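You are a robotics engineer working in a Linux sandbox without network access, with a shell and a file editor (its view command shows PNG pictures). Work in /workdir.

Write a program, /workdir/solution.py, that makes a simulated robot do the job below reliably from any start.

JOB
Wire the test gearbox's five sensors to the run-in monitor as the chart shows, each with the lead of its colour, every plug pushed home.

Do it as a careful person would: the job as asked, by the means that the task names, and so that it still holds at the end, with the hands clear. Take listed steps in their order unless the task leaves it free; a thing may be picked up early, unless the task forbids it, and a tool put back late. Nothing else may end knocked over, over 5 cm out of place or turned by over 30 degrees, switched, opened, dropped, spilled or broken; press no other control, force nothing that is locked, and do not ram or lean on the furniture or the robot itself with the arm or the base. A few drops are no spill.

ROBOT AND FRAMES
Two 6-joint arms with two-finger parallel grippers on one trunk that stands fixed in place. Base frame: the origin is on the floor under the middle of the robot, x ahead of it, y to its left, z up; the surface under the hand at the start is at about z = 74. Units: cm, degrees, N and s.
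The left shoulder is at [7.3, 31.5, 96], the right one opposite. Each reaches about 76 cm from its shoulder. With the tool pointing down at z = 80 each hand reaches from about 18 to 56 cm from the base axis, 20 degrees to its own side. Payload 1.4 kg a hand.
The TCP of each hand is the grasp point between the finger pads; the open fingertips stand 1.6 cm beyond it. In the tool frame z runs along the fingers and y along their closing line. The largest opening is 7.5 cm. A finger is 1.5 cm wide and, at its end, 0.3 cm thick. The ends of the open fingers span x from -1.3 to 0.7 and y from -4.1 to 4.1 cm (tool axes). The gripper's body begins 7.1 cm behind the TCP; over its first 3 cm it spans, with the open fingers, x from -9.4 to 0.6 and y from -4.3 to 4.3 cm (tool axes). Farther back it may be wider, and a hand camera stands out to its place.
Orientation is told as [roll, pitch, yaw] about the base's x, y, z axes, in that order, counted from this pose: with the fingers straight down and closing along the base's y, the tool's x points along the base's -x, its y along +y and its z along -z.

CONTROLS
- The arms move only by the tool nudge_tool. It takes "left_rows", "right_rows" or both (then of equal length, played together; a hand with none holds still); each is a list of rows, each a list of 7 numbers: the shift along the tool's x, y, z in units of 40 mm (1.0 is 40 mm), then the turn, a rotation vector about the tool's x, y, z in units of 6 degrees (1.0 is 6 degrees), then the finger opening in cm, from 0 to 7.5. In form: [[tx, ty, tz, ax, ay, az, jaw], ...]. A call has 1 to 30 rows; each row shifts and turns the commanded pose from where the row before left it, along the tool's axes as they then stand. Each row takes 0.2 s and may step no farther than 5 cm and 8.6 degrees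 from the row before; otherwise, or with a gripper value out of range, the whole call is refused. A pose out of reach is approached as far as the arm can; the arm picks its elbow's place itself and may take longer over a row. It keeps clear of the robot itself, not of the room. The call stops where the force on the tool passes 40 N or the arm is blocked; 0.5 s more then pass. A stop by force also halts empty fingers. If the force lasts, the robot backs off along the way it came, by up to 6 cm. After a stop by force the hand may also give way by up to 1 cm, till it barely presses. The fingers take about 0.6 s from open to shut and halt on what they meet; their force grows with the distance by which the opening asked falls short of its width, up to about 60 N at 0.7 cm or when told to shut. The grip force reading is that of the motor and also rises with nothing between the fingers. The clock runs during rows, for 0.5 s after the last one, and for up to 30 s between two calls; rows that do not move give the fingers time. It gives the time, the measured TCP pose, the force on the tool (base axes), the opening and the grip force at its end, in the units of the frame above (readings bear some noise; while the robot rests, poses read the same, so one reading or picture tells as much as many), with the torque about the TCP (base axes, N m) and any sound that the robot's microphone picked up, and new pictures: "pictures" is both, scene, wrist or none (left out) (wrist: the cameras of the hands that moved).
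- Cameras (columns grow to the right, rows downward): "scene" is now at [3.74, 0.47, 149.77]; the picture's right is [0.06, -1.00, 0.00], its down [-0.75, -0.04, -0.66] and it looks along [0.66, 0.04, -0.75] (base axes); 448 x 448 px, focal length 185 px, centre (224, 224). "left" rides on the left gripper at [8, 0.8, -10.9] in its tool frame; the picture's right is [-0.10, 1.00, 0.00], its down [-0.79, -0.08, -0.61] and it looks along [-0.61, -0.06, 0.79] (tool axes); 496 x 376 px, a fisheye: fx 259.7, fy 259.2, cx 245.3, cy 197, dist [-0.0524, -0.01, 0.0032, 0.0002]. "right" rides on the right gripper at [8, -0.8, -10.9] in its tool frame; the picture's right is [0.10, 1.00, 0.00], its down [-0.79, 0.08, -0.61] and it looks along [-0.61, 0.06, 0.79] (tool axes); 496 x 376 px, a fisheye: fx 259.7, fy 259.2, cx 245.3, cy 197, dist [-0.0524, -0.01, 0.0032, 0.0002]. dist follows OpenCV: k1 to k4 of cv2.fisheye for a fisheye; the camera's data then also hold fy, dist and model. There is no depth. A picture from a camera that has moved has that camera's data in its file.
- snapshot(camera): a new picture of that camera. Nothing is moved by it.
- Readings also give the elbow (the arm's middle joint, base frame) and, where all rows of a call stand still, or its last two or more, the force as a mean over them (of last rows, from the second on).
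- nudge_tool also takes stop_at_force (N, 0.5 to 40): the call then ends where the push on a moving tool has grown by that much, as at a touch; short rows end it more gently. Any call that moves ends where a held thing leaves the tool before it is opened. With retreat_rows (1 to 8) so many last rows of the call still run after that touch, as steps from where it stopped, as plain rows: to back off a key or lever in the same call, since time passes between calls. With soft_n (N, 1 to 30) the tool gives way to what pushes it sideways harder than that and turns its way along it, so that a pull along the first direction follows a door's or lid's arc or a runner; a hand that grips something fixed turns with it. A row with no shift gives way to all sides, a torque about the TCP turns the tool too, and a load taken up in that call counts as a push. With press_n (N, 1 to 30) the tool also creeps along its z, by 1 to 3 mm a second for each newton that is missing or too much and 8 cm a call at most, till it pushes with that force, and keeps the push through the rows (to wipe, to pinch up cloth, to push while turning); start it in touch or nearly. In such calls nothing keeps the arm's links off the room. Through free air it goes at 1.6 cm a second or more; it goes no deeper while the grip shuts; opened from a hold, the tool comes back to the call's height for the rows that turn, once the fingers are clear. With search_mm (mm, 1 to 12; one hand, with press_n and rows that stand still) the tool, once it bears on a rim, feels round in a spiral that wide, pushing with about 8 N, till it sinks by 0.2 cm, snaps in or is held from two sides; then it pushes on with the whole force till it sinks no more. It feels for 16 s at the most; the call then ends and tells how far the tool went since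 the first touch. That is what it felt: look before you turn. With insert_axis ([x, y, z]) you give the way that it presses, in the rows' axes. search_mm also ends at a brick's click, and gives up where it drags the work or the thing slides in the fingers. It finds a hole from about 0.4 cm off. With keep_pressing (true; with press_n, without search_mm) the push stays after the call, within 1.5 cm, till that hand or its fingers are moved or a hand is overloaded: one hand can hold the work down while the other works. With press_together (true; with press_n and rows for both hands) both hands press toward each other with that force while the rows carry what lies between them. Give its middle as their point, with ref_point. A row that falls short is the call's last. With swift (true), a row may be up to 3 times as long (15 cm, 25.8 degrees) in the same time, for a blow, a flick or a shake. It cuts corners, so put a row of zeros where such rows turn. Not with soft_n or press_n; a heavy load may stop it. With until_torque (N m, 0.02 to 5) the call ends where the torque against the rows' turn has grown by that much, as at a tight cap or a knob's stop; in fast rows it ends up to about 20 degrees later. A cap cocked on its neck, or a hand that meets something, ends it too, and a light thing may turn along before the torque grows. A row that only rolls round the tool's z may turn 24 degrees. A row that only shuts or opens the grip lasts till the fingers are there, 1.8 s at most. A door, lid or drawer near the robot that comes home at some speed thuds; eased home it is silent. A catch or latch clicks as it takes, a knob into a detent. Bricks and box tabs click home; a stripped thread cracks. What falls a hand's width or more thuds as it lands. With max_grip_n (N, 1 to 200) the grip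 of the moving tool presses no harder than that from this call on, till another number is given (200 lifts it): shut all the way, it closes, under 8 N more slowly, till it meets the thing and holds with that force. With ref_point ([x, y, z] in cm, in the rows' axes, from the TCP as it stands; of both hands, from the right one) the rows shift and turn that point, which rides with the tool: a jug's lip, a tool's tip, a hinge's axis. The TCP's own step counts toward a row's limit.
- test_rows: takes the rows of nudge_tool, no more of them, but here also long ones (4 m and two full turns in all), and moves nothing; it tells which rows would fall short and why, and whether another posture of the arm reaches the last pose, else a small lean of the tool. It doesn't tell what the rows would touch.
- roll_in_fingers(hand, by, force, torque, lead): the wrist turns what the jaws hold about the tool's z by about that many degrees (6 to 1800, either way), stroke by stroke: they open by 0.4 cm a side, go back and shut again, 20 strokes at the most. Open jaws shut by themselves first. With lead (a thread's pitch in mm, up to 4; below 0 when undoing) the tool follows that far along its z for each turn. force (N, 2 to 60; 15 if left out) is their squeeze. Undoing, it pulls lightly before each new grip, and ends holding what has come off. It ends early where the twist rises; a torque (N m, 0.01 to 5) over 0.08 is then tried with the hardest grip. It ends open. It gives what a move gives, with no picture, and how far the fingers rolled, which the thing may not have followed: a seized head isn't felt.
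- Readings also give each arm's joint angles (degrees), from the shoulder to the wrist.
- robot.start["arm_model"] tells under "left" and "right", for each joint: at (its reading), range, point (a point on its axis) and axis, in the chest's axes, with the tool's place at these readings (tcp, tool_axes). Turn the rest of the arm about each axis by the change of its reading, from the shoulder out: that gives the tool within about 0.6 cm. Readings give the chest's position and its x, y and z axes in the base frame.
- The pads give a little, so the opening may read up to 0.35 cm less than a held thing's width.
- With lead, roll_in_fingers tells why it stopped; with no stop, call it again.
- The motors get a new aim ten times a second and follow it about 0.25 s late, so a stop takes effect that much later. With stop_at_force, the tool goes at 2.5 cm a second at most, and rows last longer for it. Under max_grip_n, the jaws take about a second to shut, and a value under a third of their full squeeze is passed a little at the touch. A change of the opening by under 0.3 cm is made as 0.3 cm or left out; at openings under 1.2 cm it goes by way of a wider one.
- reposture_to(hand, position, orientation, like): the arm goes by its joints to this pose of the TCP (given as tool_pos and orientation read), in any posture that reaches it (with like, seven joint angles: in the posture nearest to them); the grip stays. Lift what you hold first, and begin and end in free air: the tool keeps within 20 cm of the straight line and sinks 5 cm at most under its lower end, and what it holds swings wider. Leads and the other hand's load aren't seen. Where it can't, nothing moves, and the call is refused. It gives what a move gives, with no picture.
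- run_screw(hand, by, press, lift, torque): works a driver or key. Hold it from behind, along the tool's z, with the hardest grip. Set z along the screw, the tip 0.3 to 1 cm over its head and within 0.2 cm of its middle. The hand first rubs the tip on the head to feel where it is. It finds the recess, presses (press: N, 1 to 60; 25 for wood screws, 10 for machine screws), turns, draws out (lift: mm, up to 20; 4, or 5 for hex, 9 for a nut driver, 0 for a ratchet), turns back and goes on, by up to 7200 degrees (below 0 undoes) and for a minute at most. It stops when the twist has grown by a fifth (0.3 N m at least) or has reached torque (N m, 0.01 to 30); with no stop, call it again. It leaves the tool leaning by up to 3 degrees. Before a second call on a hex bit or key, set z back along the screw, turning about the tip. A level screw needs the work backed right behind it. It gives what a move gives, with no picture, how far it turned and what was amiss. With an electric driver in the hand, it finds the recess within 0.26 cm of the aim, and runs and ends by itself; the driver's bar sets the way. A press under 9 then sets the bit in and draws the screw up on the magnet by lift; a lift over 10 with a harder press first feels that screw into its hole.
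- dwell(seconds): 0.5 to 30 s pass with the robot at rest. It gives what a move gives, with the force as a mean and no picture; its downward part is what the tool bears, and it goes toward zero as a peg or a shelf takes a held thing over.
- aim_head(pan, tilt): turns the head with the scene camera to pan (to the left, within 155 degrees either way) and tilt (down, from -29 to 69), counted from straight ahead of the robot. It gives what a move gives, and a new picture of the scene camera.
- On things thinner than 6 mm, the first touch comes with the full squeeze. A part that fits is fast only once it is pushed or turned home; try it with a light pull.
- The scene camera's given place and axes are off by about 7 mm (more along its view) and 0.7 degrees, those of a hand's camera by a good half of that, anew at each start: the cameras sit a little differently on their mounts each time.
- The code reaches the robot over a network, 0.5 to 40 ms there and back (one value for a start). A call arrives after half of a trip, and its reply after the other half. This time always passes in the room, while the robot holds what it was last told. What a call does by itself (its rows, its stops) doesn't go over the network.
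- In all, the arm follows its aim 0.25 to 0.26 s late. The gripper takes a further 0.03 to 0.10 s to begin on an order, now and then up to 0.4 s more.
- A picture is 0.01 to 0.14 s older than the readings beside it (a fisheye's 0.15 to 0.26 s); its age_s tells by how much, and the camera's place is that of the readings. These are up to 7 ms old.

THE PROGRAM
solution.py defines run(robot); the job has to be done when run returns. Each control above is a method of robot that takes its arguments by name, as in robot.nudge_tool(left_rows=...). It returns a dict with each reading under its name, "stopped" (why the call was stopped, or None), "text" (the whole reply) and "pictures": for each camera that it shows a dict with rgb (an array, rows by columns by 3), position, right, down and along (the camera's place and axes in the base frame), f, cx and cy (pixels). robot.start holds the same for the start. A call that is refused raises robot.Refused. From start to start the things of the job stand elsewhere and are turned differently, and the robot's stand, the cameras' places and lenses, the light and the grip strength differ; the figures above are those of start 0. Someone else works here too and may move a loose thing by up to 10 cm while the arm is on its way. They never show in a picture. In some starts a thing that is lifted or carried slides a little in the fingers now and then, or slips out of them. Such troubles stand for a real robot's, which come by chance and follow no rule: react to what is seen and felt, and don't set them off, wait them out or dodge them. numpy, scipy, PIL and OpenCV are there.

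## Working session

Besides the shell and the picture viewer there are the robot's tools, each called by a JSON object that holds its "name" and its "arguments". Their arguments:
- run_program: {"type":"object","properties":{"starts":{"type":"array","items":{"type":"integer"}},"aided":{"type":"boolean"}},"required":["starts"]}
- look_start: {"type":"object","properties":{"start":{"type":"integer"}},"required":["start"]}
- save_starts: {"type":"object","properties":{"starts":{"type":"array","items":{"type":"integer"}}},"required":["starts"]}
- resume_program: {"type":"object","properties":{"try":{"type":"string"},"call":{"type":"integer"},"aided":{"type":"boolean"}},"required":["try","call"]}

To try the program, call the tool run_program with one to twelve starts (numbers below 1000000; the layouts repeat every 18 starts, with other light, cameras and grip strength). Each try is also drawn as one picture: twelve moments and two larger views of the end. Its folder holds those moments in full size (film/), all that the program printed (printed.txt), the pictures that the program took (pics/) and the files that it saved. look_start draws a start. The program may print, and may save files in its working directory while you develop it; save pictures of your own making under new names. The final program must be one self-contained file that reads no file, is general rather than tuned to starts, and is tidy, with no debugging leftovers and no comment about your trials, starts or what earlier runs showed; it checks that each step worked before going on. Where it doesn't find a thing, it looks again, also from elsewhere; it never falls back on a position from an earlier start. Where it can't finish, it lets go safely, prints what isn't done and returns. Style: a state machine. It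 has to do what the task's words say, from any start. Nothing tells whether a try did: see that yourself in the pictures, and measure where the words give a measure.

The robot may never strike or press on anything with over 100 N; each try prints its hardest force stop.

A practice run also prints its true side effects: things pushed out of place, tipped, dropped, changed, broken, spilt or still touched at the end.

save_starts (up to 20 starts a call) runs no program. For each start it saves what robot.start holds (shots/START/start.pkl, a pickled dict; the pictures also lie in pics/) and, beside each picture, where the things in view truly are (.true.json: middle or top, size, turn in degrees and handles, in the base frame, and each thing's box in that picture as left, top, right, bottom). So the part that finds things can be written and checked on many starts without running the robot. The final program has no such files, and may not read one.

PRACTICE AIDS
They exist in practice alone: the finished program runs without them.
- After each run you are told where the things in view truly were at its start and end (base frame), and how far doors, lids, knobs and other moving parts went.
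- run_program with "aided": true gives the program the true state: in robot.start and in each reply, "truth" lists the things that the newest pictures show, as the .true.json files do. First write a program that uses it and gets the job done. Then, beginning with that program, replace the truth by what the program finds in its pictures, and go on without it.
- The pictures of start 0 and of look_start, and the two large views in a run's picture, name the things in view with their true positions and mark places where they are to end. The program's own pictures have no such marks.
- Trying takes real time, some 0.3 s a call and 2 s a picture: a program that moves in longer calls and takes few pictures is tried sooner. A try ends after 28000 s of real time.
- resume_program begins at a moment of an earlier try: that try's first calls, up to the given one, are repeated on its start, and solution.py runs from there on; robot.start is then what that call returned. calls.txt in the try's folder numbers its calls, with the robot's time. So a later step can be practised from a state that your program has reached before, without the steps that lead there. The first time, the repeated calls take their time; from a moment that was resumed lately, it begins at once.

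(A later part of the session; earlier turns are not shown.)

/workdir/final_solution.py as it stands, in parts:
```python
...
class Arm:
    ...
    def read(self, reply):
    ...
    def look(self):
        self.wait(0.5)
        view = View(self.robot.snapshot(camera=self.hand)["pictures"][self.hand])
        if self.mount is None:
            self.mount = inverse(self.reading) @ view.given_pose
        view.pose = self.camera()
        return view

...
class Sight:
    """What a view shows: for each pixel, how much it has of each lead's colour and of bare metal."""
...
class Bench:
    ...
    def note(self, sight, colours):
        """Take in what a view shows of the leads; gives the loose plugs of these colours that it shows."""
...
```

```bash
cd /workdir; sed -n 1000,1400p solution.py
```

```text
    `flank` is 0 for a forward grip.  From a reverse grip the lead would rise, bend over and keep the kink,
    so the hand is rolled till the lead leaves it to the right (1) or to the left (-1).
    """
    height = (66.0 if flank else 70.0) - lower
    tilt = np.interp(height, [25.0, 45.0, 63.0, 71.0], [45.0, 60.0, 84.0, 100.0] if flank else [45.0, 68.0, 100.0, 118.0])
    offset = rot([0, 0, arm.bearing(place)]) @ [-4.5 if flank else 3.0, 4.0 * flank, 0]
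    pose = arm.facing([place[0] + offset[0], place[1] + offset[1], BENCH_Z + height], tilt)
    return nudged(pose, [0, 0, 0, 0, 0, flank * np.interp(height, [15.0, 42.0], [0.0, 100.0])])


HELD_FORWARD = inverse(grip_pose(np.eye(4), True))


class Bench:
    """The loose plugs as last seen, where laying them has not helped, the filled sockets, and a map of the leads."""

    CELL = 0.5

    def __init__(self, calibration):
        self.calibration = calibration
        self.loose = {colour: [] for colour in COLOURS}
        self.laid = {colour: [] for colour in COLOURS}
        self.filled = {}
        width, height = ((BENCH_HIGH - BENCH_LOW) / self.CELL).astype(int)
        self.cells = grid([*BENCH_LOW, 0.4], [self.CELL, 0, 0], [0, self.CELL, 0], width, height)
        self.leads = {colour: np.zeros((height, width), np.float32) for colour in COLOURS}

    @property
    def stand(self):
        return self.calibration.stand()

    def local(self, point):
        return apply(inverse(self.stand), point)

    def empty_sockets(self):
        return [socket for socket in range(10) if socket not in self.filled]

    def seated_pose(self, socket, depth=0.0, roll=0.0):
        """A plug in line with a socket, `depth` cm beyond home."""
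        return self.stand @ frame([depth - PLUG_COLLAR, SOCKET_Y[socket], SOCKET_HEIGHT], rot([roll, 0, 0]))

    def solids(self):
        plugs = [box_points(low, high) + [0, SOCKET_Y[socket], 0] for socket in self.filled
                 for low, high in (([-4.5, -0.9, 4.1], [0, 0.9, 5.9]), ([-7.0, -0.4, 3.5], [-4.5, 0.4, 5.3]))]
        return [MONITOR, SENSOR_ROW, GEARBOX, *plugs]

    def clearance(self, arm, angles):
        """The distance of the hand and the wrist's motors from the nearest solid thing."""
        tool, joints, _ = arm.chain.linkage(angles)
        points = self.local(np.vstack([joints[3:5], apply(tool, HAND_POINTS)]))
        radii = np.r_[5.0, 7.5, np.zeros(len(HAND_POINTS))]
        return min((box_distance(box, points) - radii).min() for box in [WALL, *self.solids()])

    def room(self, arm, pose, bend=17.0):
        """The clearance at a tool pose; below zero also where it is out of reach."""
        angles = arm.easy_posture(pose, bend=bend)
        return -1.0 if angles is None else self.clearance(arm, angles)

    def note(self, sight, colours):
        """Take in what a view shows of the leads; gives the loose plugs of these colours that it shows."""
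        for box in self.solids():
            sight.hide(apply(self.stand, box))
        points = apply(self.stand, self.cells)
        rays = points - sight.view.pose[:3, 3]
        distance = np.linalg.norm(rays, axis=-1)
        near = (distance < 42.0) & (-rays[..., 2] > 0.45 * distance)
        for colour in COLOURS:
            own, shown = sight.from_above(points, colour)
            self.leads[colour] = np.where(near & (shown > 0.8), own, self.leads[colour])
        return {colour: [pose for fit, _, pose in sight.plugs(colour, self.stand) if fit > 0.53][:2]
                for colour in colours}

    def lead_area(self, colours, pose, along, across):
        """The area (square cm) of these leads within a soft-edged patch round a pose."""
        leads = sum((self.leads[colour] for colour in colours), np.zeros(self.cells.shape[:2]))
        local = apply(inverse(pose) @ self.stand, self.cells[leads > 0.05])
        weight = np.exp(-(local[:, 0] / along) ** 4 - (local[:, 1] / across) ** 2)
        return (weight * leads[leads > 0.05]).sum() * self.CELL ** 2

    def clutter(self, colour, pose, along, across):
        return self.lead_area(set(COLOURS) - {colour}, pose, along, across)

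    def burden(self, colour, plug):
        """How much of other loose leads may lie across the lead behind this plug, to be swung off the bench with it."""
        loose = set(COLOURS) - {colour, *self.filled.values()}
        return 0.0 if self.laid[colour] else self.lead_area(loose, plug @ frame([-10.0, 0, 0]), 9.0, 2.5)

    def snags(self, tool):
        """How much of the wired leads, which arch over the bench, lies where the hand's camera goes."""
        return self.lead_area(set(self.filled.values()), frame(apply(tool, CAMERA)), 4.0, 4.0)

    def plan_grip(self, arm, plug, forward, most, bend=17.0, tilt=GRIP_TILT):
        """How far the tool is to be turned against a plug to take it; None if it cannot be taken so."""
        for mismatch in sorted(np.arange(-most, most + 1, 6.0), key=abs):
            grip = grip_pose(plug, forward, mismatch, tilt)
            turn = wrap(heading_of(grip) + 180.0 - arm.bearing(grip[:3, 3]))
            if abs(turn) <= YAW_RANGE and all(self.room(arm, pose, bend) > 0.3 for pose in (grip, hover_pose(grip))):
                return mismatch
        return None

    def plan_roll(self, arm, socket):
        """How far a plug is to be rolled for the arm to push it into a socket; None if it is out of reach."""
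        for roll in -arm.side * np.array([0.0, 10.0, 20.0, 30.0]):
            home, before = (self.seated_pose(socket, depth, roll) @ inverse(HELD_FORWARD) for depth in (0.0, -7.0))
            if arm.reaches(home, before, margin=4.0, bend=52.0 if abs(roll) < 30.0 else 40.0):
                return roll
        return None

    def spots(self, colour):
        """Places for a loose plug whose lead runs along the stand's front, each with a cost for what is in the way."""
        others = [plug[:3, 3] + along * plug[:3, 0] for other in COLOURS if other != colour
                  for plug in self.loose[other] for along in (0.0, 2.5)] + [np.zeros(3)]
        for x, y, way in itertools.product((-12.5, -10.0, -7.0, -3.0, 1.0, 5.0), np.arange(-48.0, 57.0, 2.0), (1.0, -1.0)):
            beside = y > 44.0 + max(x, 0.0) if way > 0 else y < -34.0 - max(x, 0.0)
            if x > -10.0 and not beside:
                continue
            spot = self.stand @ level_pose([x, y, PLUG_HALF[2]], np.degrees(np.arctan2(22.0 * way, x + 13.0)))
            cost = 0.15 * self.clutter(colour, spot @ frame([-1.0, 0, 0]), 7.0, 4.5)
            cost += 0.8 * np.exp(-np.sum((apply(inverse(spot), others) / [6.5, 4.5, 9.0]) ** 2, axis=1)).sum()
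            cost += 0.3 * (x < -11.0) + max(0.0, spot[1, 3] - 53.0, -45.0 - spot[1, 3]) / 3.0
            cost += sum(3.0 * np.exp(-((way * (y - SOCKET_Y[socket]) + 5.0) / 13.0) ** 4) for socket in self.filled)
            yield cost, spot, way

    def slack(self, spot, way, y):
        """The lead that is left over between a spot and a place before the stand; below zero where there is none."""
        x, spot_y = self.local(spot[:3, 3])[:2]
        span = way * (spot_y - y)
        return LEAD_SPAN - span - 0.4 * max(0.0, x + 6.0) if span > 10.0 else -1.0

    @staticmethod
    def swing_cost(taker, plug, slack):
        """The more slack its lead has, the more a plug may swing out of the range in which it can be taken."""
        spare = YAW_RANGE + 8.0 - abs(wrap(heading_of(plug) - taker.bearing(plug[:3, 3])))
        return 2.0 * ((14.0 + 2.0 * slack) / max(spare, 1.0)) ** 2

    def plan_laying(self, colour, carrier, forward, errands):
        """Where to lay a dangling plug.

        Each errand names an arm that could take it from there, and the socket that the carrier goes on
        to, or None.  Gives the cost, the plug's pose and the socket; None if there is no such place.
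        """
        options = []
        for (cost, spot, way), (taker, socket) in itertools.product(self.spots(colour), errands):
            if socket is not None:
                slack = self.slack(spot, way, SOCKET_Y[socket])
            else:
                end = self.local([0, carrier.side * (-16.0 if way == carrier.side else 46.0), 0])[1]
                slack = max(0.0, self.slack(spot, way, end)) if way * (self.local(spot[:3, 3])[1] - end) > 10.0 else -1.0
            if slack >= 0.0:
                cost += sum(1.0 + 2.0 * np.exp(-(separation(old, spot)[0] / 9.0) ** 2)
                            for old in self.laid[colour] if old[1, 0] * way > 0)
                options.append((cost + self.swing_cost(taker, spot, slack), spot, socket, taker))
        for cost, spot, socket, taker in sorted(options, key=lambda option: option[0]):
            if (carrier.reaches(hang_pose(carrier, apply(spot, [4.0, 0, 0]), 0.0 if forward else np.sign(spot[1, 0])))
                    and all(self.plan_grip(taker, shifted(spot, offset), True, 6.0, 50.0) is not None
                            for offset in ([2.0, 0, 0], 5.0 * spot[:3, 0]))):
                return cost, spot, socket
        return None

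    def plan_placing(self, colour, carrier, forward, takers, socket):
        """Where to set down by hand the free plug of a lead that is seated in `socket`; None if there is no place."""
        options = []
        for cost, spot, way in self.spots(colour):
            slack = self.slack(spot, way, SOCKET_Y[socket])
            for turn, taker in itertools.product(np.arange(-45.0, 46.0, 7.5) if slack >= 0.0 else [], takers):
                plug = spot @ frame(axes=rot([0, 0, turn]))
                if abs(wrap(heading_of(plug) + 180.0 * (not forward) - carrier.bearing(plug[:3, 3]))) < YAW_RANGE:
                    swing = self.swing_cost(taker, spot, slack) + self.swing_cost(taker, plug, slack)
                    options.append((cost + (turn / 45.0) ** 2 + swing / 2.0, plug, taker))
        for _, plug, taker in sorted(options, key=lambda option: option[0])[:300]:
            if (self.plan_grip(carrier, plug, forward, 0.0) is not None
                    and self.plan_grip(taker, plug, True, 12.0, 40.0) is not None):
                return plug
        return None


# ---------------------------------------------------------------- reading the chart

# The chart's board in the stand's frame: its top left corner, and its edges to the right and downward.
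BOARD = np.array([[31.8, 8.8, 39.0], [0.0, -42.0, 0.0], [-12.0, 0.0, -27.2]])
UNIT_SQUARE = np.array([[0, 0], [1, 0], [1, 1], [0, 1]], np.float32)
BAR_TINTS = {"yellow": (0.95, 0.8, 0.3), "red": (0.75, 0.25, 0.25), "blue": (0.2, 0.35, 0.7), "green": (0.25, 0.55, 0.3),
             "white": (0.95, 0.95, 0.95)}
DIGIT_STROKES = (
    ((4, 8), (12, 4), (12, 26), (4, 26), (19, 26)),
    ((5, 7), (7, 4), (12, 3), (17, 5), (19, 9), (16, 14), (7, 21), (5, 26), (19, 26)),
    ((5, 7), (7, 4), (12, 3), (17, 5), (18, 9), (16, 13), (11, 15), (17, 17), (19, 21), (17, 25), (12, 27), (7, 25), (5, 23)),
    ((15, 27), (15, 4), (13, 4), (3, 20), (20, 20)),
    ((18, 4), (6, 4), (5, 14), (11, 12), (17, 15), (19, 20), (17, 25), (11, 27), (6, 25), (4, 23)))


def bright_quadrangles(rgb):
    """The corners, clockwise from the top left, of each large bright patch with four sides."""
    paper = rgb.min(2)
    for level in np.unique(np.percentile(paper, np.arange(55, 98, 3))):
        mask = ndimage.binary_opening(ndimage.binary_fill_holes(paper > level), np.ones((3, 3)))
        for contour in cv2.findContours(mask.astype(np.uint8), cv2.RETR_EXTERNAL, cv2.CHAIN_APPROX_NONE)[0]:
            hull = cv2.convexHull(contour)
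            corners = cv2.approxPolyDP(hull, 0.03 * cv2.arcLength(hull, True), True)[:, 0].astype(float)
            if len(corners) == 4 and cv2.contourArea(contour) > max(1500.0, 0.9 * cv2.contourArea(hull)):
                rays = corners - corners.mean(0)
                yield (corners + 0.4 * np.sign(rays))[np.argsort(np.arctan2(rays[:, 1], rays[:, 0]))]


def find_board(view):
    """The stand's x, y and heading with a square-on picture of its chart, in a list; empty if it is not in full view."""
    found = []
    for corners in bright_quadrangles(view.rgb):
        def residual(values):
            stand = level_pose([*values[:2], BENCH_Z], values[2])
            board = apply(stand, BOARD[0] + UNIT_SQUARE @ BOARD[1:])
            return (view.project(board, nudged(view.pose, values[3:])) - corners).ravel()

        start = np.r_[50.0, np.zeros(8)]
        values, _ = least_squares(residual, start, np.linalg.inv(spread(20.0, 20.0, 8.0, *[0.7] * 6)))
        misfit = np.linalg.norm(np.r_[residual(values), values[3:] / 0.7])
        if misfit < 6.0 and view.within(corners).all():
            warp = cv2.getPerspectiveTransform(corners.astype(np.float32), UNIT_SQUARE * np.float32([420, 300]))
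            found.append((misfit, values[:3], cv2.warpPerspective(view.rgb, warp, (420, 300), flags=cv2.INTER_CUBIC)))
    return [item[1:] for item in sorted(found, key=lambda item: item[0])[:1]]


def lettering(ink):
    """The inked part of a patch as a unit vector, whatever its size, and the logarithm of its proportions."""
    rows, columns = [np.nonzero(profile > 0.4 * profile.max())[0] for profile in (ink.max(1), ink.max(0))]
    word = ink[rows[0]:rows[-1] + 1, columns[0]:columns[-1] + 1]
    shape = cv2.resize(word, (48, 16), interpolation=cv2.INTER_AREA)
    shape = cv2.GaussianBlur(shape, (0, 0), 1.0).ravel()
    return (shape - shape.mean()) / np.linalg.norm(shape - shape.mean()), np.log(word.shape[1] / word.shape[0])


def digit_likeness(cell, strokes):
    """How much the print in a cell of the chart looks like a digit."""
    drawn = cv2.polylines(np.ones((31, 24), np.float32), [np.array(strokes, np.int32)], False, 0.0, 3)
    return cv2.matchTemplate(cell.mean(2), cv2.GaussianBlur(drawn, (0, 0), 1.5), cv2.TM_CCOEFF_NORMED).max()


def word_likeness(cell, word):
    """How much the print in a cell of the chart looks like a word."""
    grey = cv2.GaussianBlur(cell.mean(2), (0, 0), 1.0)
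    printed = cv2.putText(np.zeros((90, 400), np.uint8), word, (10, 65), cv2.FONT_HERSHEY_SIMPLEX, 2.0, 255, 7)
    (seen, width), (known, known_width) = lettering(np.percentile(grey, 90) - grey), lettering(printed.astype(np.float32))
    return seen @ known - 0.5 * abs(width - known_width)


def assign(scores):
    """The best one-to-one choice of a column for each row, and its lead over the next best."""
    orders = np.array(list(itertools.permutations(range(len(scores)))))
    totals = np.asarray(scores)[np.arange(len(scores)), orders].sum(1)
    second, first = np.argsort(totals)[-2:]
    return orders[first], totals[first] - totals[second]


def read_board(board):
    """Each lead's two sockets as the chart shows them, and how sure the least sure part of the reading is."""
    board, names, colours, digits = board.astype(np.float32), [], [], []
    for middle in 99 + 44 * np.arange(5):
        row = board[middle - 16:middle + 17]
        bar = np.median(row[23:26, 145:300], axis=(0, 1)) / np.percentile(row, 85, axis=(0, 1))
        names.append([word_likeness(row[:, 10:131], name) for name in SENSORS])
        colours.append([-np.linalg.norm(bar - BAR_TINTS[colour]) for colour in COLOURS])
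        digits.append([digit_likeness(board[middle - 20:middle + 20, 375:411], strokes) for strokes in DIGIT_STROKES])
    orders, leads = zip(*map(assign, (colours, names, digits)))
    return {COLOURS[colour]: (int(sensor), 5 + int(channel)) for colour, sensor, channel in zip(*orders)}, min(leads)


# ---------------------------------------------------------------- the job

MOUTH = PLUG_COLLAR - PLUG_TIP
PATIENCE = 20
SWING_TIME = 14.0
HEAD_VIEWS = ((5.0, 60.0), (14.0, 54.0), (0.0, 50.0), (-12.0, 45.0), (25.0, 50.0), (-30.0, 40.0), (0.0, 35.0))
CALIBRATION_VIEWS = ((-10, 16, 13, 55, 0), (-8, 2, 10, 55, 0), (-10, 20, 14, 55, -40), (-12, 8, 14, 50, 20), (-8, 26, 10, 55, 0))
SIGHTINGS = ((0.3, -1.0), (0.7, -1.3), (0.3, -1.9))
PECKS = ((0.0, 0.0), (0.0, -7.0), (0.0, 6.0), (0.3, 0.0), (-0.3, 0.0))
PUSHES = (12.0, 15.0, 17.0, 19.0, 21.0, 23.0, 25.0)
JAWS = (2.9, 2.3, 3.7)
LAYING = ((-3.0, 4.0), (2.0, 9.0), (9.0, 15.0), (15.0, 21.0), (21.0, 27.0))
TUGS = ((0.0, 30.0, 6.0), (0.0, -30.0, 6.0), (-16.0, 0.0, 0.0), (0.0, 42.0, 16.0), (0.0, -42.0, 16.0))


class Job:
    """A state machine: each state is a method that does one step, checks it and names the next state."""

    def __init__(self, robot):
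        self.robot = robot
        self.calibration = Calibration()
        self.arms = []
        self.arms += [Arm(robot, hand, self.calibration, self.arms) for hand in HANDS]
        self.bench = Bench(self.calibration)
        self.chart = {}
        self.efforts = dict.fromkeys((*COLOURS, None), 0)
        self.tried = []
        self.colour = None
        self.socket = None
        self.placings = []
        self.pecks = dict.fromkeys(range(10), 0)
        self.pushes = dict.fromkeys(range(10), 0)
        self.snapped = {}
        self.home = set()
        self.inspected = set()
        self.state = "read_chart"

    def step(self):
        try:
            self.state = getattr(self, self.state)()
        except (Setback, self.robot.Refused) as trouble:
            print(f"{self.colour or 'setting up'}, {self.state}: {trouble}")
            self.efforts[self.colour] += 1
            self.state = "finish" if self.efforts[self.colour] > (2 * PATIENCE if self.colour else 3) else "recover"
        self.listen()

    def listen(self):
        """A plug snaps as it goes home, and may then seem up to 0.8 cm short; less after a pop, which may have been its."""
        if any([arm.heard("pop") for arm in self.arms]):
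            self.snapped = dict.fromkeys(self.snapped, 0.3)
            self.inspected.clear()
        if any([arm.heard("snap") for arm in self.arms]):
            self.snapped[self.socket] = 0.8

    def attempt(self, action, *arguments):
        try:
            action(*arguments)
        except (Setback, self.robot.Refused) as trouble:
            print(f"finishing: {trouble}")

    # -- moving about

    def use(self, arm):
        """Make this arm the working one, with the other out of its way and its commanded pose known."""
        if arm is not self.arm:
            self.rest()
        self.arm = arm
        if arm.astray:
            arm.take_over(arm.reading)

    def travel(self, goal, jaw=None, step=4.0):
        """Take the hand to a pose by the lowest way that keeps clear of everything."""
        arm = self.arm
        self.use(arm)

        def gap(angles):
            return min(self.bench.clearance(arm, angles), arm.platform_gap(angles) + 1.0)

        for height, back in ((10.0, 0.0), (10.0, 5.0), (16.0, 2.0), (20.0, 0.0), (26.0, 0.0), (26.0, 8.0), (7.0, 2.0)):
            ends = arm.tool(), goal
            vias = [shifted(pose, [-back, 0, max(0.0, BENCH_Z + height - pose[2, 3])]) for pose in ends]
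            vias = [via for via, end in zip(vias, ends) if separation(via, end)[0] > 1.0 and arm.reaches(via)]
            path = arm.route([*vias, goal], step)
            least = min(1.5, gap(arm.angles()) - 0.3, gap(path[-1]) - 0.3)
            if all(gap(angles) > least for angles in path):
                return arm.follow(path, jaw)
        raise Setback("no clear way for the hand")

    def rest(self):
        self.travel(self.arm.facing([28.0, self.arm.side * 44.0, BENCH_Z + 22.0], 20.0))

    def let_go(self, jaw=3.4):
        """Open the fingers and lift them clear."""
        arm = self.arm
        arm.release(jaw)
        tool = arm.tool()
        arm.move(shifted(tool, [0, 0, 2.5]), shifted(tool, [0, 0, 6.0]), step=2.0)

    def set_down(self, y, yaw):
        """Set the held plug down in front of the stand, as near to this y and yaw as there is room."""
        arm = self.arm
        y = arm.side * np.clip(arm.side * y, -16.0, 48.0)
        for shift, share in itertools.product((0.0, 6.0, 12.0), (1.0, 0.7, 0.4, 0.0)):
            place = np.array([self.bench.stand[0, 3] - 11.0, y + shift * np.sign(arm.side * 25.0 - y), BENCH_Z + 3.5])
            pose = arm.facing(place, self.tilt, share * np.clip(wrap(yaw - arm.bearing(place)), -70.0, 70.0))
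            if all(self.bench.room(arm, each, 30.0) > 0.5 for each in (pose, hover_pose(pose))):
                self.travel(pose, step=3.0)
                self.let_go(4.0)
                self.bench.loose[self.colour][1:] = [pose]
                return
        raise Setback("no place to set the plug down")

    def hoist(self, *poses, step=4.0):
        """Haul the held lead through these poses; tells whether it followed without holding the hand down."""
        try:
            lag = self.arm.haul(*poses, step=step)
        except Setback:
            if not self.arm.holding:
                raise
            self.use(self.arm)
            lag = np.inf
        return lag <= 1.7

    def hang(self, over, flank):
        """Raise the lead till it hangs free over this place; tells whether it does.

        One that is caught drags the hand down, and is tugged to one side and the other.
        """
        arm = self.arm
        pose = hang_pose(arm, over, flank)
        free = self.hoist(pose)
        for x, y, lower in TUGS:
            tug = hang_pose(arm, over + [x, arm.side * y, 0], flank, lower)
```

```bash
cd /workdir; sed -n 1400,1720p solution.py
```

```text
            tug = hang_pose(arm, over + [x, arm.side * y, 0], flank, lower)
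            if not free and self.bench.room(arm, tug) > 1.0:
                self.hoist(hang_pose(arm, over, flank, lower + 3.0), tug)
                free = self.hoist(pose, step=2.0)
                arm.wait(SWING_TIME / 2)
        return free

    # -- keeping track of the leads

    def survey(self, x, y, colours):
        """Look down at a stretch of the bench; gives the plugs of these colours that are seen."""
        arm, place = self.arm, apply(self.bench.stand, [x, y, 0.0])
        poses = [watching(tool_pose(place, tilt), 30.0) for tilt in (10.0, 20.0)]
        poses += [watching(arm.facing(place, tilt), 26.0 + 0.2 * tilt) for tilt in (15.0, 25.0, 35.0, 45.0)]
        for pose in poses:
            if self.bench.room(arm, pose, 30.0) > 1.0:
                self.travel(pose, jaw=1.5)
                found = self.bench.note(Sight(arm.look()), colours)
                return found
        return {colour: [] for colour in colours}

    def merge(self, colour, plugs):
        old = [p for p in self.bench.loose[colour] if all(separation(p, q)[0] > 2.6 for q in plugs)]
        self.bench.loose[colour] = (plugs + old)[:2]

    def open_sockets(self, colour):
        return [socket for socket in self.chart[colour] if socket not in self.bench.filled]

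    def seated_socket(self):
        return next(socket for socket in self.chart[self.colour] if socket in self.bench.filled)

    def far_end(self):
        """Where the other plug of the held lead should be: as last seen, or else over the bench's edge."""
        plugs = self.bench.loose[self.colour]
        return plugs[-1][:3, 3] if plugs else np.array([30.0, self.arm.tool()[1, 3], PLUG_Z])

    def wirers(self, sockets):
        """The arms that reach all of these sockets."""
        return [arm for arm in self.arms if all(self.bench.plan_roll(arm, socket) is not None for socket in sockets)]

    def nearest_wirer(self, *sockets):
        return min(self.wirers(sockets), key=lambda arm: -arm.side * (SOCKET_Y[sockets[0]] - 4.0))

    def errands(self, colour, carrier):
        """For a lead with both ends loose: who could take the second plug, with the socket for the first."""
        first, second = self.chart[colour]
        return [(taker, socket) for socket, other in ((first, second), (second, first))
                for taker in self.wirers([other]) if carrier in self.wirers([socket])]

    def failures(self, plug, *way):
        """How much speaks against taking this plug, in this way or in any: each attempt that came to nothing has a weight."""
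        return sum(weight for old, old_way, weight in self.tried if way in ((), old_way) and separation(plug, old)[0] < 3.0)

    def covers(self, colour, other):
        """How surely this lead, once wired, would hang over a loose plug of the other."""
        places = [self.bench.local(plug[:3, 3]) for plug in self.bench.loose[other] if other != colour]
        return max([0.0] + [np.exp(-((y - SOCKET_Y[socket]) / 5.5) ** 4) for _, y, _ in places for socket in self.chart[colour]])

    def grip_options(self, wirers):
        """The ways to take a loose plug of the current lead, each with its cost first.

        Only a forward grip by an arm that reaches the sockets can be plugged in; any other serves to lay the plug better.
        """
        bench, colour = self.bench, self.colour
        for plug, *way in itertools.product(bench.loose[colour], self.arms, (True, False), (GRIP_TILT, FETCH_TILT)):
            arm, forward, tilt = way
            ready = forward and arm in wirers and tilt == GRIP_TILT
            if not ready and len(self.open_sockets(colour)) == 1 and (way in self.placings or len(self.placings) >= 2):
                continue
            for bend, cost in ((32.0, 0.0), (17.0, 12.0)):
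                mismatch = bench.plan_grip(arm, plug, forward, 48.0 if ready else 24.0, bend, tilt)
                if mismatch is not None:
                    grip = grip_pose(plug, forward, mismatch, tilt)
                    cost += np.interp(abs(mismatch), [0.0, 24.0, 30.0, 36.0, 48.0], [0.0, 2.0, 5.0, 12.0, 18.0])
                    cost += max(0.0, 3.0 - bench.room(arm, grip)) / 2.0 + 2.0 * (arm is not self.arm)
                    cost += bench.clutter(colour, plug, 2.5, 2.0) + 7.0 * self.failures(plug, *way)
                    if tilt == FETCH_TILT:
                        cost += 36.0
                    else:
                        cost += 0.5 * bench.snags(grip) + 20.0 * (arm not in wirers)
                        cost += 4.0 * bench.burden(colour, plug) if forward else 10.0 + min(3.0 * len(bench.laid[colour]), 9.0)
                    yield cost, plug, ready, way
                    break

    # -- at a socket

    def held_in_socket(self):
        """The held plug's pose in the frame of a plug that is home."""
        return inverse(self.bench.seated_pose(self.socket)) @ self.arm.tool() @ self.held

    def depth(self):
        """How far the held plug is beyond home."""
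        return self.held_in_socket()[0, 3]

    def stray(self):
        """How far the held plug's axis passes from the middle of the hole (y and z)."""
        plug = self.held_in_socket()
        return apply(plug, [min(PLUG_TIP, PLUG_COLLAR - plug[0, 3]), 0, 0])[1:]

    def in_line(self, depth, twist=0.0):
        """The tool's pose with the held plug in line with its socket."""
        return self.bench.seated_pose(self.socket, depth, self.roll + twist) @ inverse(self.held)

    def press(self, depths, forces=0.0, twists=0.0, aside=(0.0, 0.0), across=(0.0, 0.0)):
        """Go through these depths in line with the socket, or `aside` of it, with forces along and `across` it."""
        arm, path, loads = self.arm, [], []
        angles = arm.angles()
        for depth, twist, y, z, *force in np.broadcast(depths, twists, *np.transpose(aside), forces, *np.transpose(across)):
            angles = arm.chain.solve(shifted(self.in_line(depth, twist), [0, y, z]), angles, exact=False)
            path.append(angles)
            loads.append(arm.strain(angles, self.held[:3, 3], self.bench.stand[:3, :3] @ force))
        arm.follow(path, loads=loads)

    def pulse(self, force):
        """Push once with this force, twisting and rocking the plug.

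        The hand's aim starts behind the plug and catches up, for one that runs ahead wedges the pin.
        """
        rows = np.arange(20)
        full = np.interp(rows, [0, 3, 16, 19], [0.0, 1.0, 1.0, 0.0])
        depths = np.minimum(self.depth() + np.interp(rows, [3, 16, 19], [-0.5, 0.8, 0.4]), 0.1)
        twists = -self.arm.side * 5.0 * full * (1.0 - np.cos(1.15 * rows))
        rocking = full[:, None] * np.c_[2.5 * np.sin(0.8 * rows), 0.5 + 1.5 * np.cos(0.8 * rows)]
        self.press(depths, 3.5 + (force - 3.5) * full, twists, across=rocking)

    def stroke(self, depth, aside):
        """Come forward to this depth with a short run-up; the joints repeat such a stroke closely."""
        start = depth - 1.1
        back = np.linspace(self.depth(), start, int(abs(self.depth() - start) / 0.6) + 2)[1:]
        self.press([*back, *np.linspace(start, depth, 4)], aside=aside)

    def rehearse(self, short, depth, target):
        """Try a stroke in free air, then make it with its error allowed for; gives the offset that this took."""
        self.stroke(short, target)
        aside = 2.0 * target - self.stray()
        self.stroke(depth, aside)
        return aside

    def draw_back(self):
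        """Draw the pin back from its socket, in ever harder tugs; tells whether it came."""
        rows = np.arange(10)
        for force in (3.0, 8.0, 13.0, 16.0, 19.0, 22.0, 25.0):
            self.press(np.interp(rows, [1, 9], [self.depth(), MOUTH - 2.0]),
                       np.interp(rows, [0, 2, 3, 6], [0.0, -force, -force, 0.0]),
                       -self.arm.side * np.interp(rows, [0, 3, 6], [0.0, 7.0, 0.0]))
            if self.depth() < MOUTH - 0.7:
                self.snapped.pop(self.socket, None)
                self.arm.sounds = ""
                return True
        return False

    def shed(self):
        """Dip the pin, back off and rise, so that a lead that lies across it slides off."""
        arm, poses = self.arm, []
        for back, rise, dip in ((3.0, 0.5, 25.0), (6.0, 2.0, 40.0), (6.0, 10.0, 40.0), (4.0, 10.0, 20.0), (3.0, 7.0, 0.0)):
            plug = nudged(self.bench.seated_pose(self.socket, MOUTH - back), [0, 0, rise, 0, dip, 0])
            poses.append(plug @ frame(axes=rot([self.roll, 0, 0])) @ inverse(self.held))
        poses = [pose for pose in poses if self.bench.room(arm, pose) > 0.3]
        if poses:
            arm.move(*poses, step=2.5)

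    def look_at_held(self, slide):
        """Correct the calibration by the open holes, and see how the plug sits in the fingers; gives the holes."""
        arm = self.arm
        view = arm.look()
        holes = register(arm, view, 1.0, 1, self.bench.empty_sockets())
        tool, sight = arm.tool(), Sight(view)
        edge = np.interp(arm.width, [1.5, 1.8, 1.93, 2.0], [0.0, 19.0, 30.0, 45.0])
        doubt = spread(slide, 0.06, 0.3, 0.7 + 0.1 * edge, 7.0, 0.7)
        plug, _, share = max((trace_plug(sight, self.colour, rolled(tool @ self.held, roll), doubt) for roll in {edge, -edge}),
                             key=lambda fit: fit[2])
        plug = tool @ squared(inverse(tool) @ plug)
        if share > 0.45:
            self.held = inverse(tool) @ plug
        return holes

    def over_socket(self):
        self.roll = self.bench.plan_roll(self.arm, self.socket)
        return shifted(self.bench.seated_pose(self.socket, 0.0, self.roll) @ inverse(HELD_FORWARD), [-2.0, 0, 8.0])

    def look_at_socket(self):
        """How far beyond home the plug in the current socket is, seen from above; raises if it is not there."""
        arm, bench, socket = self.arm, self.bench, self.socket
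        self.home.discard(socket)
        view = arm.look()
        holes = register(arm, view, 1.0, 1, bench.empty_sockets())
        sight, doubt = Sight(view), spread(0.8, 0.12, 0.06, 15.0, 1.0, 1.0) if holes else spread(0.8, 0.3, 0.15, 15.0, 1.0, 1.0)
        plug, _, share = max((trace_plug(sight, self.colour, bench.seated_pose(socket, -0.4, roll), doubt)
                              for roll in (self.roll / 2, self.roll / 2 + 45.0)), key=lambda fit: fit[2])
        depth = (inverse(bench.seated_pose(socket)) @ plug)[0, 3]
        if share < 0.5 and sight.cover(self.colour, plug) < 0.5:
            del bench.filled[socket]
            self.snapped.pop(socket, None)
            bench.loose[self.colour].insert(0, bench.seated_pose(socket, -8.0))
            raise Setback("the plug is not in its socket")
        return depth

    def is_home(self, depth):
        """A plug is home if it has snapped in and looks home."""
        self.listen()
        if self.socket in self.snapped and depth > -self.snapped[self.socket]:
            self.home.add(self.socket)
        return self.socket in self.home

    def grip_seated(self, arm):
        """Take hold of the plug in the current socket."""
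        self.use(arm)
        self.inspected.discard(self.socket)
        self.held, self.forward, self.ready, self.tilt = HELD_FORWARD, True, True, GRIP_TILT
        self.travel(self.over_socket(), jaw=3.2)
        depth = self.look_at_socket()
        grip = self.in_line(depth)
        arm.move(shifted(grip, [-0.3, 0, 2.5]), grip, step=1.5)
        arm.settle(grip, slack=(0.2, 0.12, 0.12), lean=1.5, tries=3)
        for jaw in (2.3, 1.8, 1.35):
            arm.release(jaw)
        self.held = between_fingers(arm.tool(), self.bench.seated_pose(self.socket, depth))
        if not arm.shut(on_edge=True):
            raise Setback("the fingers did not get the plug")

    # -- states

    def read_chart(self):
        """With the arms out of the way, find the chart's board, which also places the stand, and read it."""
        for arm in self.arms:
            arm.take_over(tool_pose([33.0, arm.side * (38.0 + 5.0 * self.efforts[None]), 93.0], 20.0))
        sightings = []
        for pan, tilt in HEAD_VIEWS:
            sightings += find_board(View(self.robot.aim_head(pan=pan, tilt=tilt)["pictures"]["scene"]))
            if len(sightings) >= 2:
                place, board = (np.mean(part, axis=0) for part in zip(*sightings))
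                chart, certainty = read_board(board)
                if certainty > 0.15:
                    self.chart = chart
                    self.calibration.restart(place)
                    return "calibrate"
        raise Setback("the chart cannot be read")

    def calibrate(self):
        """Show each hand's camera the sockets from several sides, and its own fingertips; then look for the leads."""
        for arm in self.arms:
            self.arm, seen, stand = arm, 0, self.bench.stand
            for x, y, z, tilt, yaw in CALIBRATION_VIEWS:
                arm.move(tool_pose(apply(stand, [x, 2.0 + arm.side * y, z]), tilt, arm.side * yaw))
                seen += bool(register(arm, arm.look(), 1.0 if seen else 4.5, 3 if seen else 5))
            if seen < 3:
                raise Setback("the sockets are not seen")
            for y in (22.0, 12.0, 30.0):
                arm.move(tool_pose(apply(stand, [-14.0, 2.0 + arm.side * y, 10.0])))
                if register_fingers(arm, arm.look()):
                    break
            for y in ((36.0, 54.0) if arm.side > 0 else (-24.0, -42.0)):
                for colour, plugs in self.survey(-9.0, y, COLOURS).items():
                    self.merge(colour, plugs)
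            self.rest()
        return "choose_lead"

    def choose_lead(self):
        """Of the leads that will cover no other: first one that has to change hands, or holds one up; then the easiest."""
        pending = [colour for colour in COLOURS if self.open_sockets(colour) and self.efforts[colour] < PATIENCE]
        if not pending:
            return "inspect"
        costs, passing = {}, []
        for colour in pending:
            plugs = self.bench.loose[colour]
            arm = min(self.wirers(self.open_sockets(colour)), key=lambda arm: -arm.side * sum(plug[1, 3] for plug in plugs))
            plan = self.bench.plan_laying(colour, arm, True, self.errands(colour, arm))
            costs[colour] = (plan[0] if plan else 50.0) + 20.0 * (not plugs) + 150.0 * (self.efforts[colour] >= PATIENCE // 2)
            if plugs and plugs[0][1, 3] * arm.side < -10.0 and self.efforts[colour] < PATIENCE // 2:
                passing.append(colour)
        for colour in pending:
            costs[colour] += 250.0 * max(self.covers(colour, other) for other in pending)
            costs[colour] -= 100.0 * (colour in passing) + 30.0 * sum(self.covers(other, colour) for other in passing)
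        self.colour, self.placings = min(costs, key=costs.get), []
        self.inspected.clear()
        return "find_plug"

    def find_plug(self):
        """Look for the lead's loose plugs, first where they should be, and choose one and a grip for it."""
        colour, bench = self.colour, self.bench
        sockets = self.open_sockets(colour)
        if not sockets or self.efforts[colour] >= PATIENCE:
            return "choose_lead"
        wirers = self.wirers(sockets)
        expected = [plug[:3, 3] for plug in bench.loose[colour]]
        likely = [np.clip(bench.local(place)[:2], [-11.0, -46.0], [4.0, 56.0]) for place in expected]
        others = [(-10.0, y) for y in np.arange(-44.0, 53.0, 16.0)] + [(x, y) for x in (4.0, 16.0) for y in (50.0, -40.0)]
        middle = likely[0][1] if likely else SOCKET_Y[sockets[0]]
        bench.loose[colour], options = [], []
        for index, (x, y) in enumerate(likely + sorted(others, key=lambda place: abs(place[1] - middle) + 1.5 * place[0])):
            self.use(self.arm if y * self.arm.side > -14.0 else self.arms[self.arm.side > 0])
            self.merge(colour, self.survey(x, y, [colour])[colour])
            options = sorted(self.grip_options(wirers), key=lambda option: option[0])
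            if len(bench.loose[colour]) >= len(sockets) or options and (options[0][0] < 18.0 or index + 1 >= len(likely)):
                break
        if options:
            _, self.plug, self.ready, (arm, self.forward, self.tilt) = options[0]
            partners = [plug[:3, 3] for plug in bench.loose[colour] if plug is not self.plug]
            partners += [place for place in expected if np.linalg.norm(place - self.plug[:3, 3]) > 3.0][-1:]
            self.partner = (partners + [np.array([30.0, self.plug[1, 3], PLUG_Z])])[0]
            if len(sockets) == 2 or self.failures(self.plug) < 5:
                self.use(arm)
                return "take_plug"
        if len(sockets) == 1:
            self.socket = self.seated_socket()
            self.efforts[colour] += 1
            return "unplug"
        self.efforts[colour] += PATIENCE // 2
        return "choose_lead"

    def take_plug(self):
        """Look at the plug from above and from between the fingers, and grip it."""
        arm, colour, plug, forward, tilt = self.arm, self.colour, self.plug, self.forward, self.tilt
        self.bench.loose[colour] = [plug, frame(self.partner)][:len(self.open_sockets(colour))]
        jaw = JAWS[self.failures(plug, arm, forward, tilt) % len(JAWS)]
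        self.tried.append([plug, (arm, forward, tilt), 2])

        def plan():
            mismatch = self.bench.plan_grip(arm, plug, forward, 54.0 if self.ready else 36.0, tilt=tilt)
            if mismatch is None:
                raise Setback("the plug cannot be gripped as it lies")
```

```bash
cd /workdir; sed -n 1720,2013p solution.py
```

```text
                raise Setback("the plug cannot be gripped as it lies")
            return mismatch

        def lower(*poses, step):
            if arm.haul(*poses, jaw=jaw + 0.04 * abs(mismatch), step=step) < -1.3:
                self.tried[-1][2] = 3
                raise Setback("something is in the way of the hand")

        for _ in range(3):
            mismatch = plan()
            self.travel(hover_pose(grip_pose(plug, forward, mismatch, tilt)), jaw=jaw + 0.04 * abs(mismatch))
            sight = Sight(arm.look())
            fit, _, seen = sight.plug_again(colour, plug)
            distance, angle = separation(seen, plug)
            if fit < 0.42 or angle > 90.0:
                raise Setback("the plug does not lie as it was seen")
            plug = seen
            if distance < 1.5 and angle < 15.0:
                break
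        plug, doubt, share = trace_lying_plug(sight, colour, plug)
        mismatch = plan()
        grip = grip_pose(plug, forward, mismatch, tilt)
        lower(shifted(grip, [0, 0, 3.0]), shifted(grip, [0, 0, 1.1]), step=1.5)
        closer, _, share = trace_plug(Sight(arm.look()), colour, plug, doubt + spread(0.15, 0.15, 0.15, 1.0, 1.0, 1.0))
        if share > 0.35:
            plug = closer
        grip = grip_pose(plug, forward, mismatch, tilt)
        lower(grip, step=0.4)
        arm.settle(grip, slack=(0.22, 0.22, 0.14), lean=2.5, tries=2)
        self.held = between_fingers(arm.tool(), plug)
        self.tried[-1][2] = 1
        if not arm.shut(on_edge=np.abs(plug[2, 1:3]).min() > 0.42):
            raise Setback("the fingers did not shut on the plug alone")
        self.tried.pop()
        if self.ready:
            del self.bench.laid[colour][-1:]
        self.misses = 0
        if tilt == FETCH_TILT:
            return "fetch"
        if len(self.open_sockets(colour)) == 2:
            return "lay_out"
        self.socket = self.open_sockets(colour)[0]
        return "aim" if self.ready else "put_down"

    def fetch(self):
        """Shift a plug that can only be gripped from above toward the open bench before the stand."""
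        arm, bench = self.arm, self.bench
        self.placings.append([arm, self.forward, self.tilt])
        self.efforts[self.colour] += 1
        tool = arm.tool()
        way = np.array([bench.stand[0, 3] - 10.0, arm.side * np.clip(arm.side * tool[1, 3], 0.0, 48.0), 0.0])
        way = (way - tool[:3, 3]) * [1, 1, 0]
        pose = shifted(tool, way * min(1.0, 7.0 / np.linalg.norm(way)) + [0, 0, 0.7])
        arm.move(shifted(tool, [0, 0, 2.5]), shifted(pose, [0, 0, 2.0]), pose, step=1.5)
        bench.loose[self.colour][0] = arm.tool() @ self.held
        self.let_go()
        return "find_plug"

    def lay_out(self):
        """Lift the lead till its other plug dangles, and lay that where it can be gripped forward."""
        arm, colour, forward, bench = self.arm, self.colour, self.forward, self.bench
        if self.ready:
            errands = self.errands(colour, arm)
        else:
            errands = [(taker, None) for taker in self.wirers(self.chart[colour])]
            self.efforts[colour] += 1
        plan = bench.plan_laying(colour, arm, forward, errands)
        if plan is None:
            raise Setback("no place to lay the lead out")
        _, spot, self.socket = plan
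        tool, flank = arm.tool(), 0.0 if forward else np.sign(spot[1, 0])
        x = np.clip(self.partner[0], 39.0, 46.0) if self.partner[0] > 31.0 else 28.0
        over = np.array([x, arm.side * np.clip(arm.side * self.partner[1], 2.0, 54.0), 0])
        while not arm.reaches(hang_pose(arm, over, flank)):
            over += 0.1 * (np.array([42.0, arm.side * 15.0, 0]) - over)
        between = (over + tool[:3, 3]) / 2
        bench.loose[colour] = [frame(over), spot]
        bench.leads[colour][:] = 0.0
        try:
            self.travel(nudged(arm.facing([*between[:2], BENCH_Z + 36.0], 55.0), [0, 0, 0, 0, 0, 60.0 * flank]), step=3.0)
        except Setback:
            if not arm.holding:
                raise
            self.plug = tool @ self.held
            return "put_back"
        span = LEAD_SPAN + 1.0
        if self.hang(over, flank):
            arm.haul(hang_pose(arm, apply(spot, [4.0, 0, 0]), flank), step=2.0)
            arm.wait(SWING_TIME)
        else:
            spot, span, self.ready = level_pose([*over[:2], PLUG_Z], arm.side * 80.0), 40.0, False
            self.tried.append([self.plug, (arm, forward, self.tilt), 2])
        bench.loose[colour] = [spot, frame(over)]
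        bench.laid[colour].append(spot)
        line = nudged(spot, [0, 0, 0, 0, 0, -15.0 * flank])
        poses = [hang_pose(arm, apply(line, [-along, 0, 0]), flank, lower) for along, lower in LAYING]
        arm.haul(*[pose for pose in poses if arm.posture(pose) is not None], step=2.5)
        self.placings = []
        if self.ready:
            del bench.loose[colour][1:]
            return "aim"
        way = np.sign(spot[1, 0])
        self.set_down(spot[1, 3] - way * span, way * 90.0 + 180.0 * forward)
        return "find_plug"

    def put_back(self):
        """Something holds the hand down, such as a wired lead between the fingers: set the plug down as it lay."""
        self.efforts[self.colour] += 1
        self.ready = False
        self.tried.append([self.plug, (self.arm, self.forward, self.tilt), 1])
        self.set_down(self.plug[1, 3], heading_of(self.plug) + 180.0 * (not self.forward))
        return "find_plug"

    def put_down(self):
        """Set the held plug down so that it can be gripped afresh."""
        arm, colour = self.arm, self.colour
        self.placings.append([arm, self.forward, self.tilt])
        self.efforts[colour] += 1
        sockets, plug = self.open_sockets(colour), None
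        if len(sockets) == 1 and self.tilt == GRIP_TILT:
            plug = self.bench.plan_placing(colour, arm, self.forward, self.wirers(sockets), self.seated_socket())
        if plug is None:
            self.set_down(arm.tool()[1, 3], 0.0)
            return "find_plug"
        pose = shifted(grip_pose(plug, self.forward), [0, 0, 0.5])
        self.travel(hover_pose(pose), step=3.0)
        arm.move(pose, step=2.0)
        self.bench.loose[colour] = [plug]
        self.let_go()
        return "find_plug"

    def aim(self):
        """Bring the pin just below its socket, and see the hole and how the plug sits in the fingers."""
        arm = self.arm
        if self.misses >= 4:
            raise Setback("the pin does not find its hole")
        if self.misses:
            self.held = self.sighted
        if self.misses == 2:
            self.shed()
        if self.misses in (0, 2):
            self.roll = self.bench.plan_roll(arm, self.socket)
            self.travel(shifted(self.in_line(MOUTH - 4.0), [0, 0, -1.0]), step=3.0)
        self.hidden = False
        for offset in SIGHTINGS:
            self.rehearse(MOUTH - 2.2, MOUTH - 2.2, rot([self.roll, 0, 0])[1:, 1:] @ np.multiply(offset, [arm.side, 1.0]))
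            before = self.stray()
            holes = self.look_at_held(0.1 if self.misses else 0.5)
            self.hidden |= self.socket not in holes
            if min(self.bench.room(arm, self.in_line(depth)) for depth in (0.0, MOUTH - 1.0)) < -0.5:
                raise Setback("the plug sits askew in the fingers")
            if self.socket in holes and np.linalg.norm(self.stray() - before) < 0.7:
                break
            if not holes:
                self.calibration.doubt(arm.hand)
        return "enter"

    def enter(self):
        """Set the pin on the face just above the hole; pressed on, it slides down and in.

        A pin that has hidden its hole may stand higher than it seems, and is pushed only if it sinks in at once.
        """
        beside, dip = PECKS[self.pecks[self.socket] % len(PECKS) if self.misses else 0]
        self.pecks[self.socket] += bool(self.misses)
        self.sighted, self.held = self.held, nudged(self.held, [0, 0, 0, 0, dip, 0])
        aside = self.rehearse(MOUTH - 0.9, MOUTH + 0.2, np.array([beside, 0.4]))
        rows = np.arange(10)
        self.press(MOUTH + np.interp(rows, [0, 9], [0.3, 1.3]), aside=aside + np.outer(0.2 * np.sin(1.4 * rows), [1.0, 0.0]))
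        likely = (0.15 if self.hidden else -1.0) < self.depth() - MOUTH < 1.15 and np.linalg.norm(self.stray()) < 0.8
        self.misses += 2 if self.hidden and not likely else 1
        return "push" if likely or not self.draw_back() else "aim"

    def push(self):
        """Push the plug in pulses, harder each time, till it snaps home."""
        arm, socket = self.arm, self.socket
        try:
            for force in PUSHES:
                self.pulse(force)
                if "snap" in arm.sounds:
                    self.pulse(force + 2.5)
                    break
                missed = self.depth() < MOUTH + 0.06 * force - 0.2 or np.linalg.norm(self.stray()) > 1.0
                if missed and self.draw_back():
                    return "aim"
            self.press(min(self.depth(), 0.0), [4.0, 3.0, 2.0, 1.0, 0.0])
        except Setback as trouble:
            print(f"{self.colour}, push: {trouble}")
        self.listen()
        self.pushes[socket] += 1
        astray = self.depth() < MOUTH + 1.0 or np.linalg.norm(self.stray()) > 1.0
        stuck = socket in self.bench.filled
        if socket not in self.snapped and (astray or stuck) and arm.holding and self.draw_back():
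            self.bench.filled.pop(socket, None)
            self.use(arm)
            self.misses = max(2, self.misses)
            return "aim" if astray else "untangle"
        return "check_seat"

    def untangle(self):
        """A plug that stops short twice has a lead under its shoulder: shake that off, and lay its own lead anew."""
        self.shed()
        self.partner, self.placings, self.misses = self.far_end(), [], 0
        return "lay_out" if len(self.open_sockets(self.colour)) == 2 else "put_down"

    def check_seat(self):
        """Let go of the plug and see that it is home."""
        arm = self.arm
        arm.release()
        self.bench.filled[self.socket] = self.colour
        if not self.open_sockets(self.colour):
            self.bench.loose[self.colour] = []
        arm.move(shifted(arm.tool(), [-0.5, 0, 2.5]), self.over_socket(), step=2.0)
        self.use(arm)
        return "find_plug" if self.is_home(self.look_at_socket()) or self.pushes[self.socket] > 5 else "push_again"

    def push_again(self):
        self.grip_seated(self.nearest_wirer(self.socket))
        self.misses, self.sighted = 1, self.held
        return "push"

    def unplug(self):
        """Draw the seated plug out again, to lay the lead out anew."""
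        self.grip_seated(self.nearest_wirer(self.socket, *self.chart[self.colour]))
        if not self.draw_back():
            self.arm.release()
            raise Setback("the plug does not come out")
        del self.bench.filled[self.socket]
        self.partner = self.far_end()
        self.misses = self.pushes[self.socket] = 0
        return "lay_out"

    def recover(self):
        """After a setback: get the hand clear and its command in step, and take up the lead again.

        A held lead with both ends loose is laid out before it is let go, for its far end may hang off the bench.
        """
        arm = self.arm
        if self.colour is None:
            return "read_chart"
        arm.astray = True
        if not arm.holding:
            arm.release(max(arm.jaw, 2.9))
        elif arm.tool()[2, 3] > BENCH_Z + 45.0:
            self.use(arm)
            return "lay_out"
        elif self.socket is not None and self.depth() > MOUTH - 1.0 and np.linalg.norm(self.stray()) < 2.0:
            if not self.draw_back():
                return "push"
        tool = arm.tool()
        rise = shifted(tool, [0, 0, max(0.5, BENCH_Z + 11.0 - tool[2, 3])])
        poses = [pose for pose in (shifted(rise, [-1.5, 0, 0]), rise, shifted(rise, [2.0, 0, 0])) if arm.reaches(pose)]
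        if poses:
            arm.move(poses[0], step=3.0)
        self.use(arm)
        if not arm.holding:
            return "find_plug"
        if self.ready and len(self.open_sockets(self.colour)) == 2:
            self.ready, self.partner = False, self.far_end()
            return "lay_out"
        return "put_down"

    def inspect(self):
        """Look at every plug once more; one that is not home is taken up again."""
        for socket in sorted(set(self.bench.filled) - self.inspected)[::int(self.arm.side)]:
            self.socket, self.colour = socket, self.bench.filled[socket]
            self.inspected.add(socket)
            self.use(self.nearest_wirer(socket))
            self.travel(self.over_socket(), jaw=3.2)
            if not self.is_home(self.look_at_socket()) and self.pushes[socket] <= 5:
                return "push_again"
        return "finish"

    def finish(self):
        """Let go of anything held, take the hands clear and tell what is not done."""
        arm = self.arm
        if arm.holding:
            self.attempt(self.set_down, arm.tool()[1, 3], 0.0)
        if arm.holding or arm.tool()[2, 3] < BENCH_Z + 9.0:
            self.attempt(self.let_go)
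        if self.colour:
            self.attempt(self.rest)
        undone = [] if self.chart else ["the chart was not read, so nothing is wired"]
        for colour, sockets in self.chart.items():
            undone += [f"the {colour} lead is not home in {SOCKET_NAMES[socket]}" for socket in sockets
                       if socket not in self.home]
        print("Not done: " + "; ".join(undone) if undone else "All five leads are wired as the chart shows.")
        return None



def run(robot):
    job = Job(robot)
    while job.state:
        job.step()
```

```bash
cd /workdir; cat final.py; grep -n -B3 -A4 "found = self.bench.note" src/g_job.py
```

```text
import re
s=open('/workdir/src/0_head.txt').read()+open('/workdir/core.py').read()
s=s.replace('''    def log(self, *words):
        pass

''','')
s=''.join(l for l in s.splitlines(True) if not l.lstrip().startswith('self.log('))
open('/workdir/final_solution.py','w').write(s); compile(s,'x','exec'); print(len(s.splitlines()),'lines')
155-        for pose in poses:
156-            if self.bench.room(arm, pose, 30.0) > 1.0:
157-                self.travel(pose, jaw=1.5)
158:                found = self.bench.note(Sight(arm.look()), colours)
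159-                self.log("survey", x, y, found)
160-                return found
161-        return {colour: [] for colour in colours}
162-
```

```bash
cd /workdir; python - <<'E'
s=open('final.py').read()
s=s.replace("open('/workdir/final_solution.py','w')","""s=s.replace('''                found = self.bench.note(Sight(arm.look()), colours)
                return found
''','''                return self.bench.note(Sight(arm.look()), colours)
''')
s=re.sub(r'\\n{4,}','\\n\\n\\n',s)
open('/workdir/final_solution.py','w')""")
open('final.py','w').write(s)
E
python final.py; diff solution.py final_solution.py; cp final_solution.py solution.py; python -c "import solution; print('ok')"; python -m pyflakes solution.py 2>&1 | head
```

```text
2010 lines
699d698
< 
1417,1418c1416
<                 found = self.bench.note(Sight(arm.look()), colours)
<                 return found
---
>                 return self.bench.note(Sight(arm.look()), colours)
2007d2004
< 
ok
python3.13: No module named pyflakes
```

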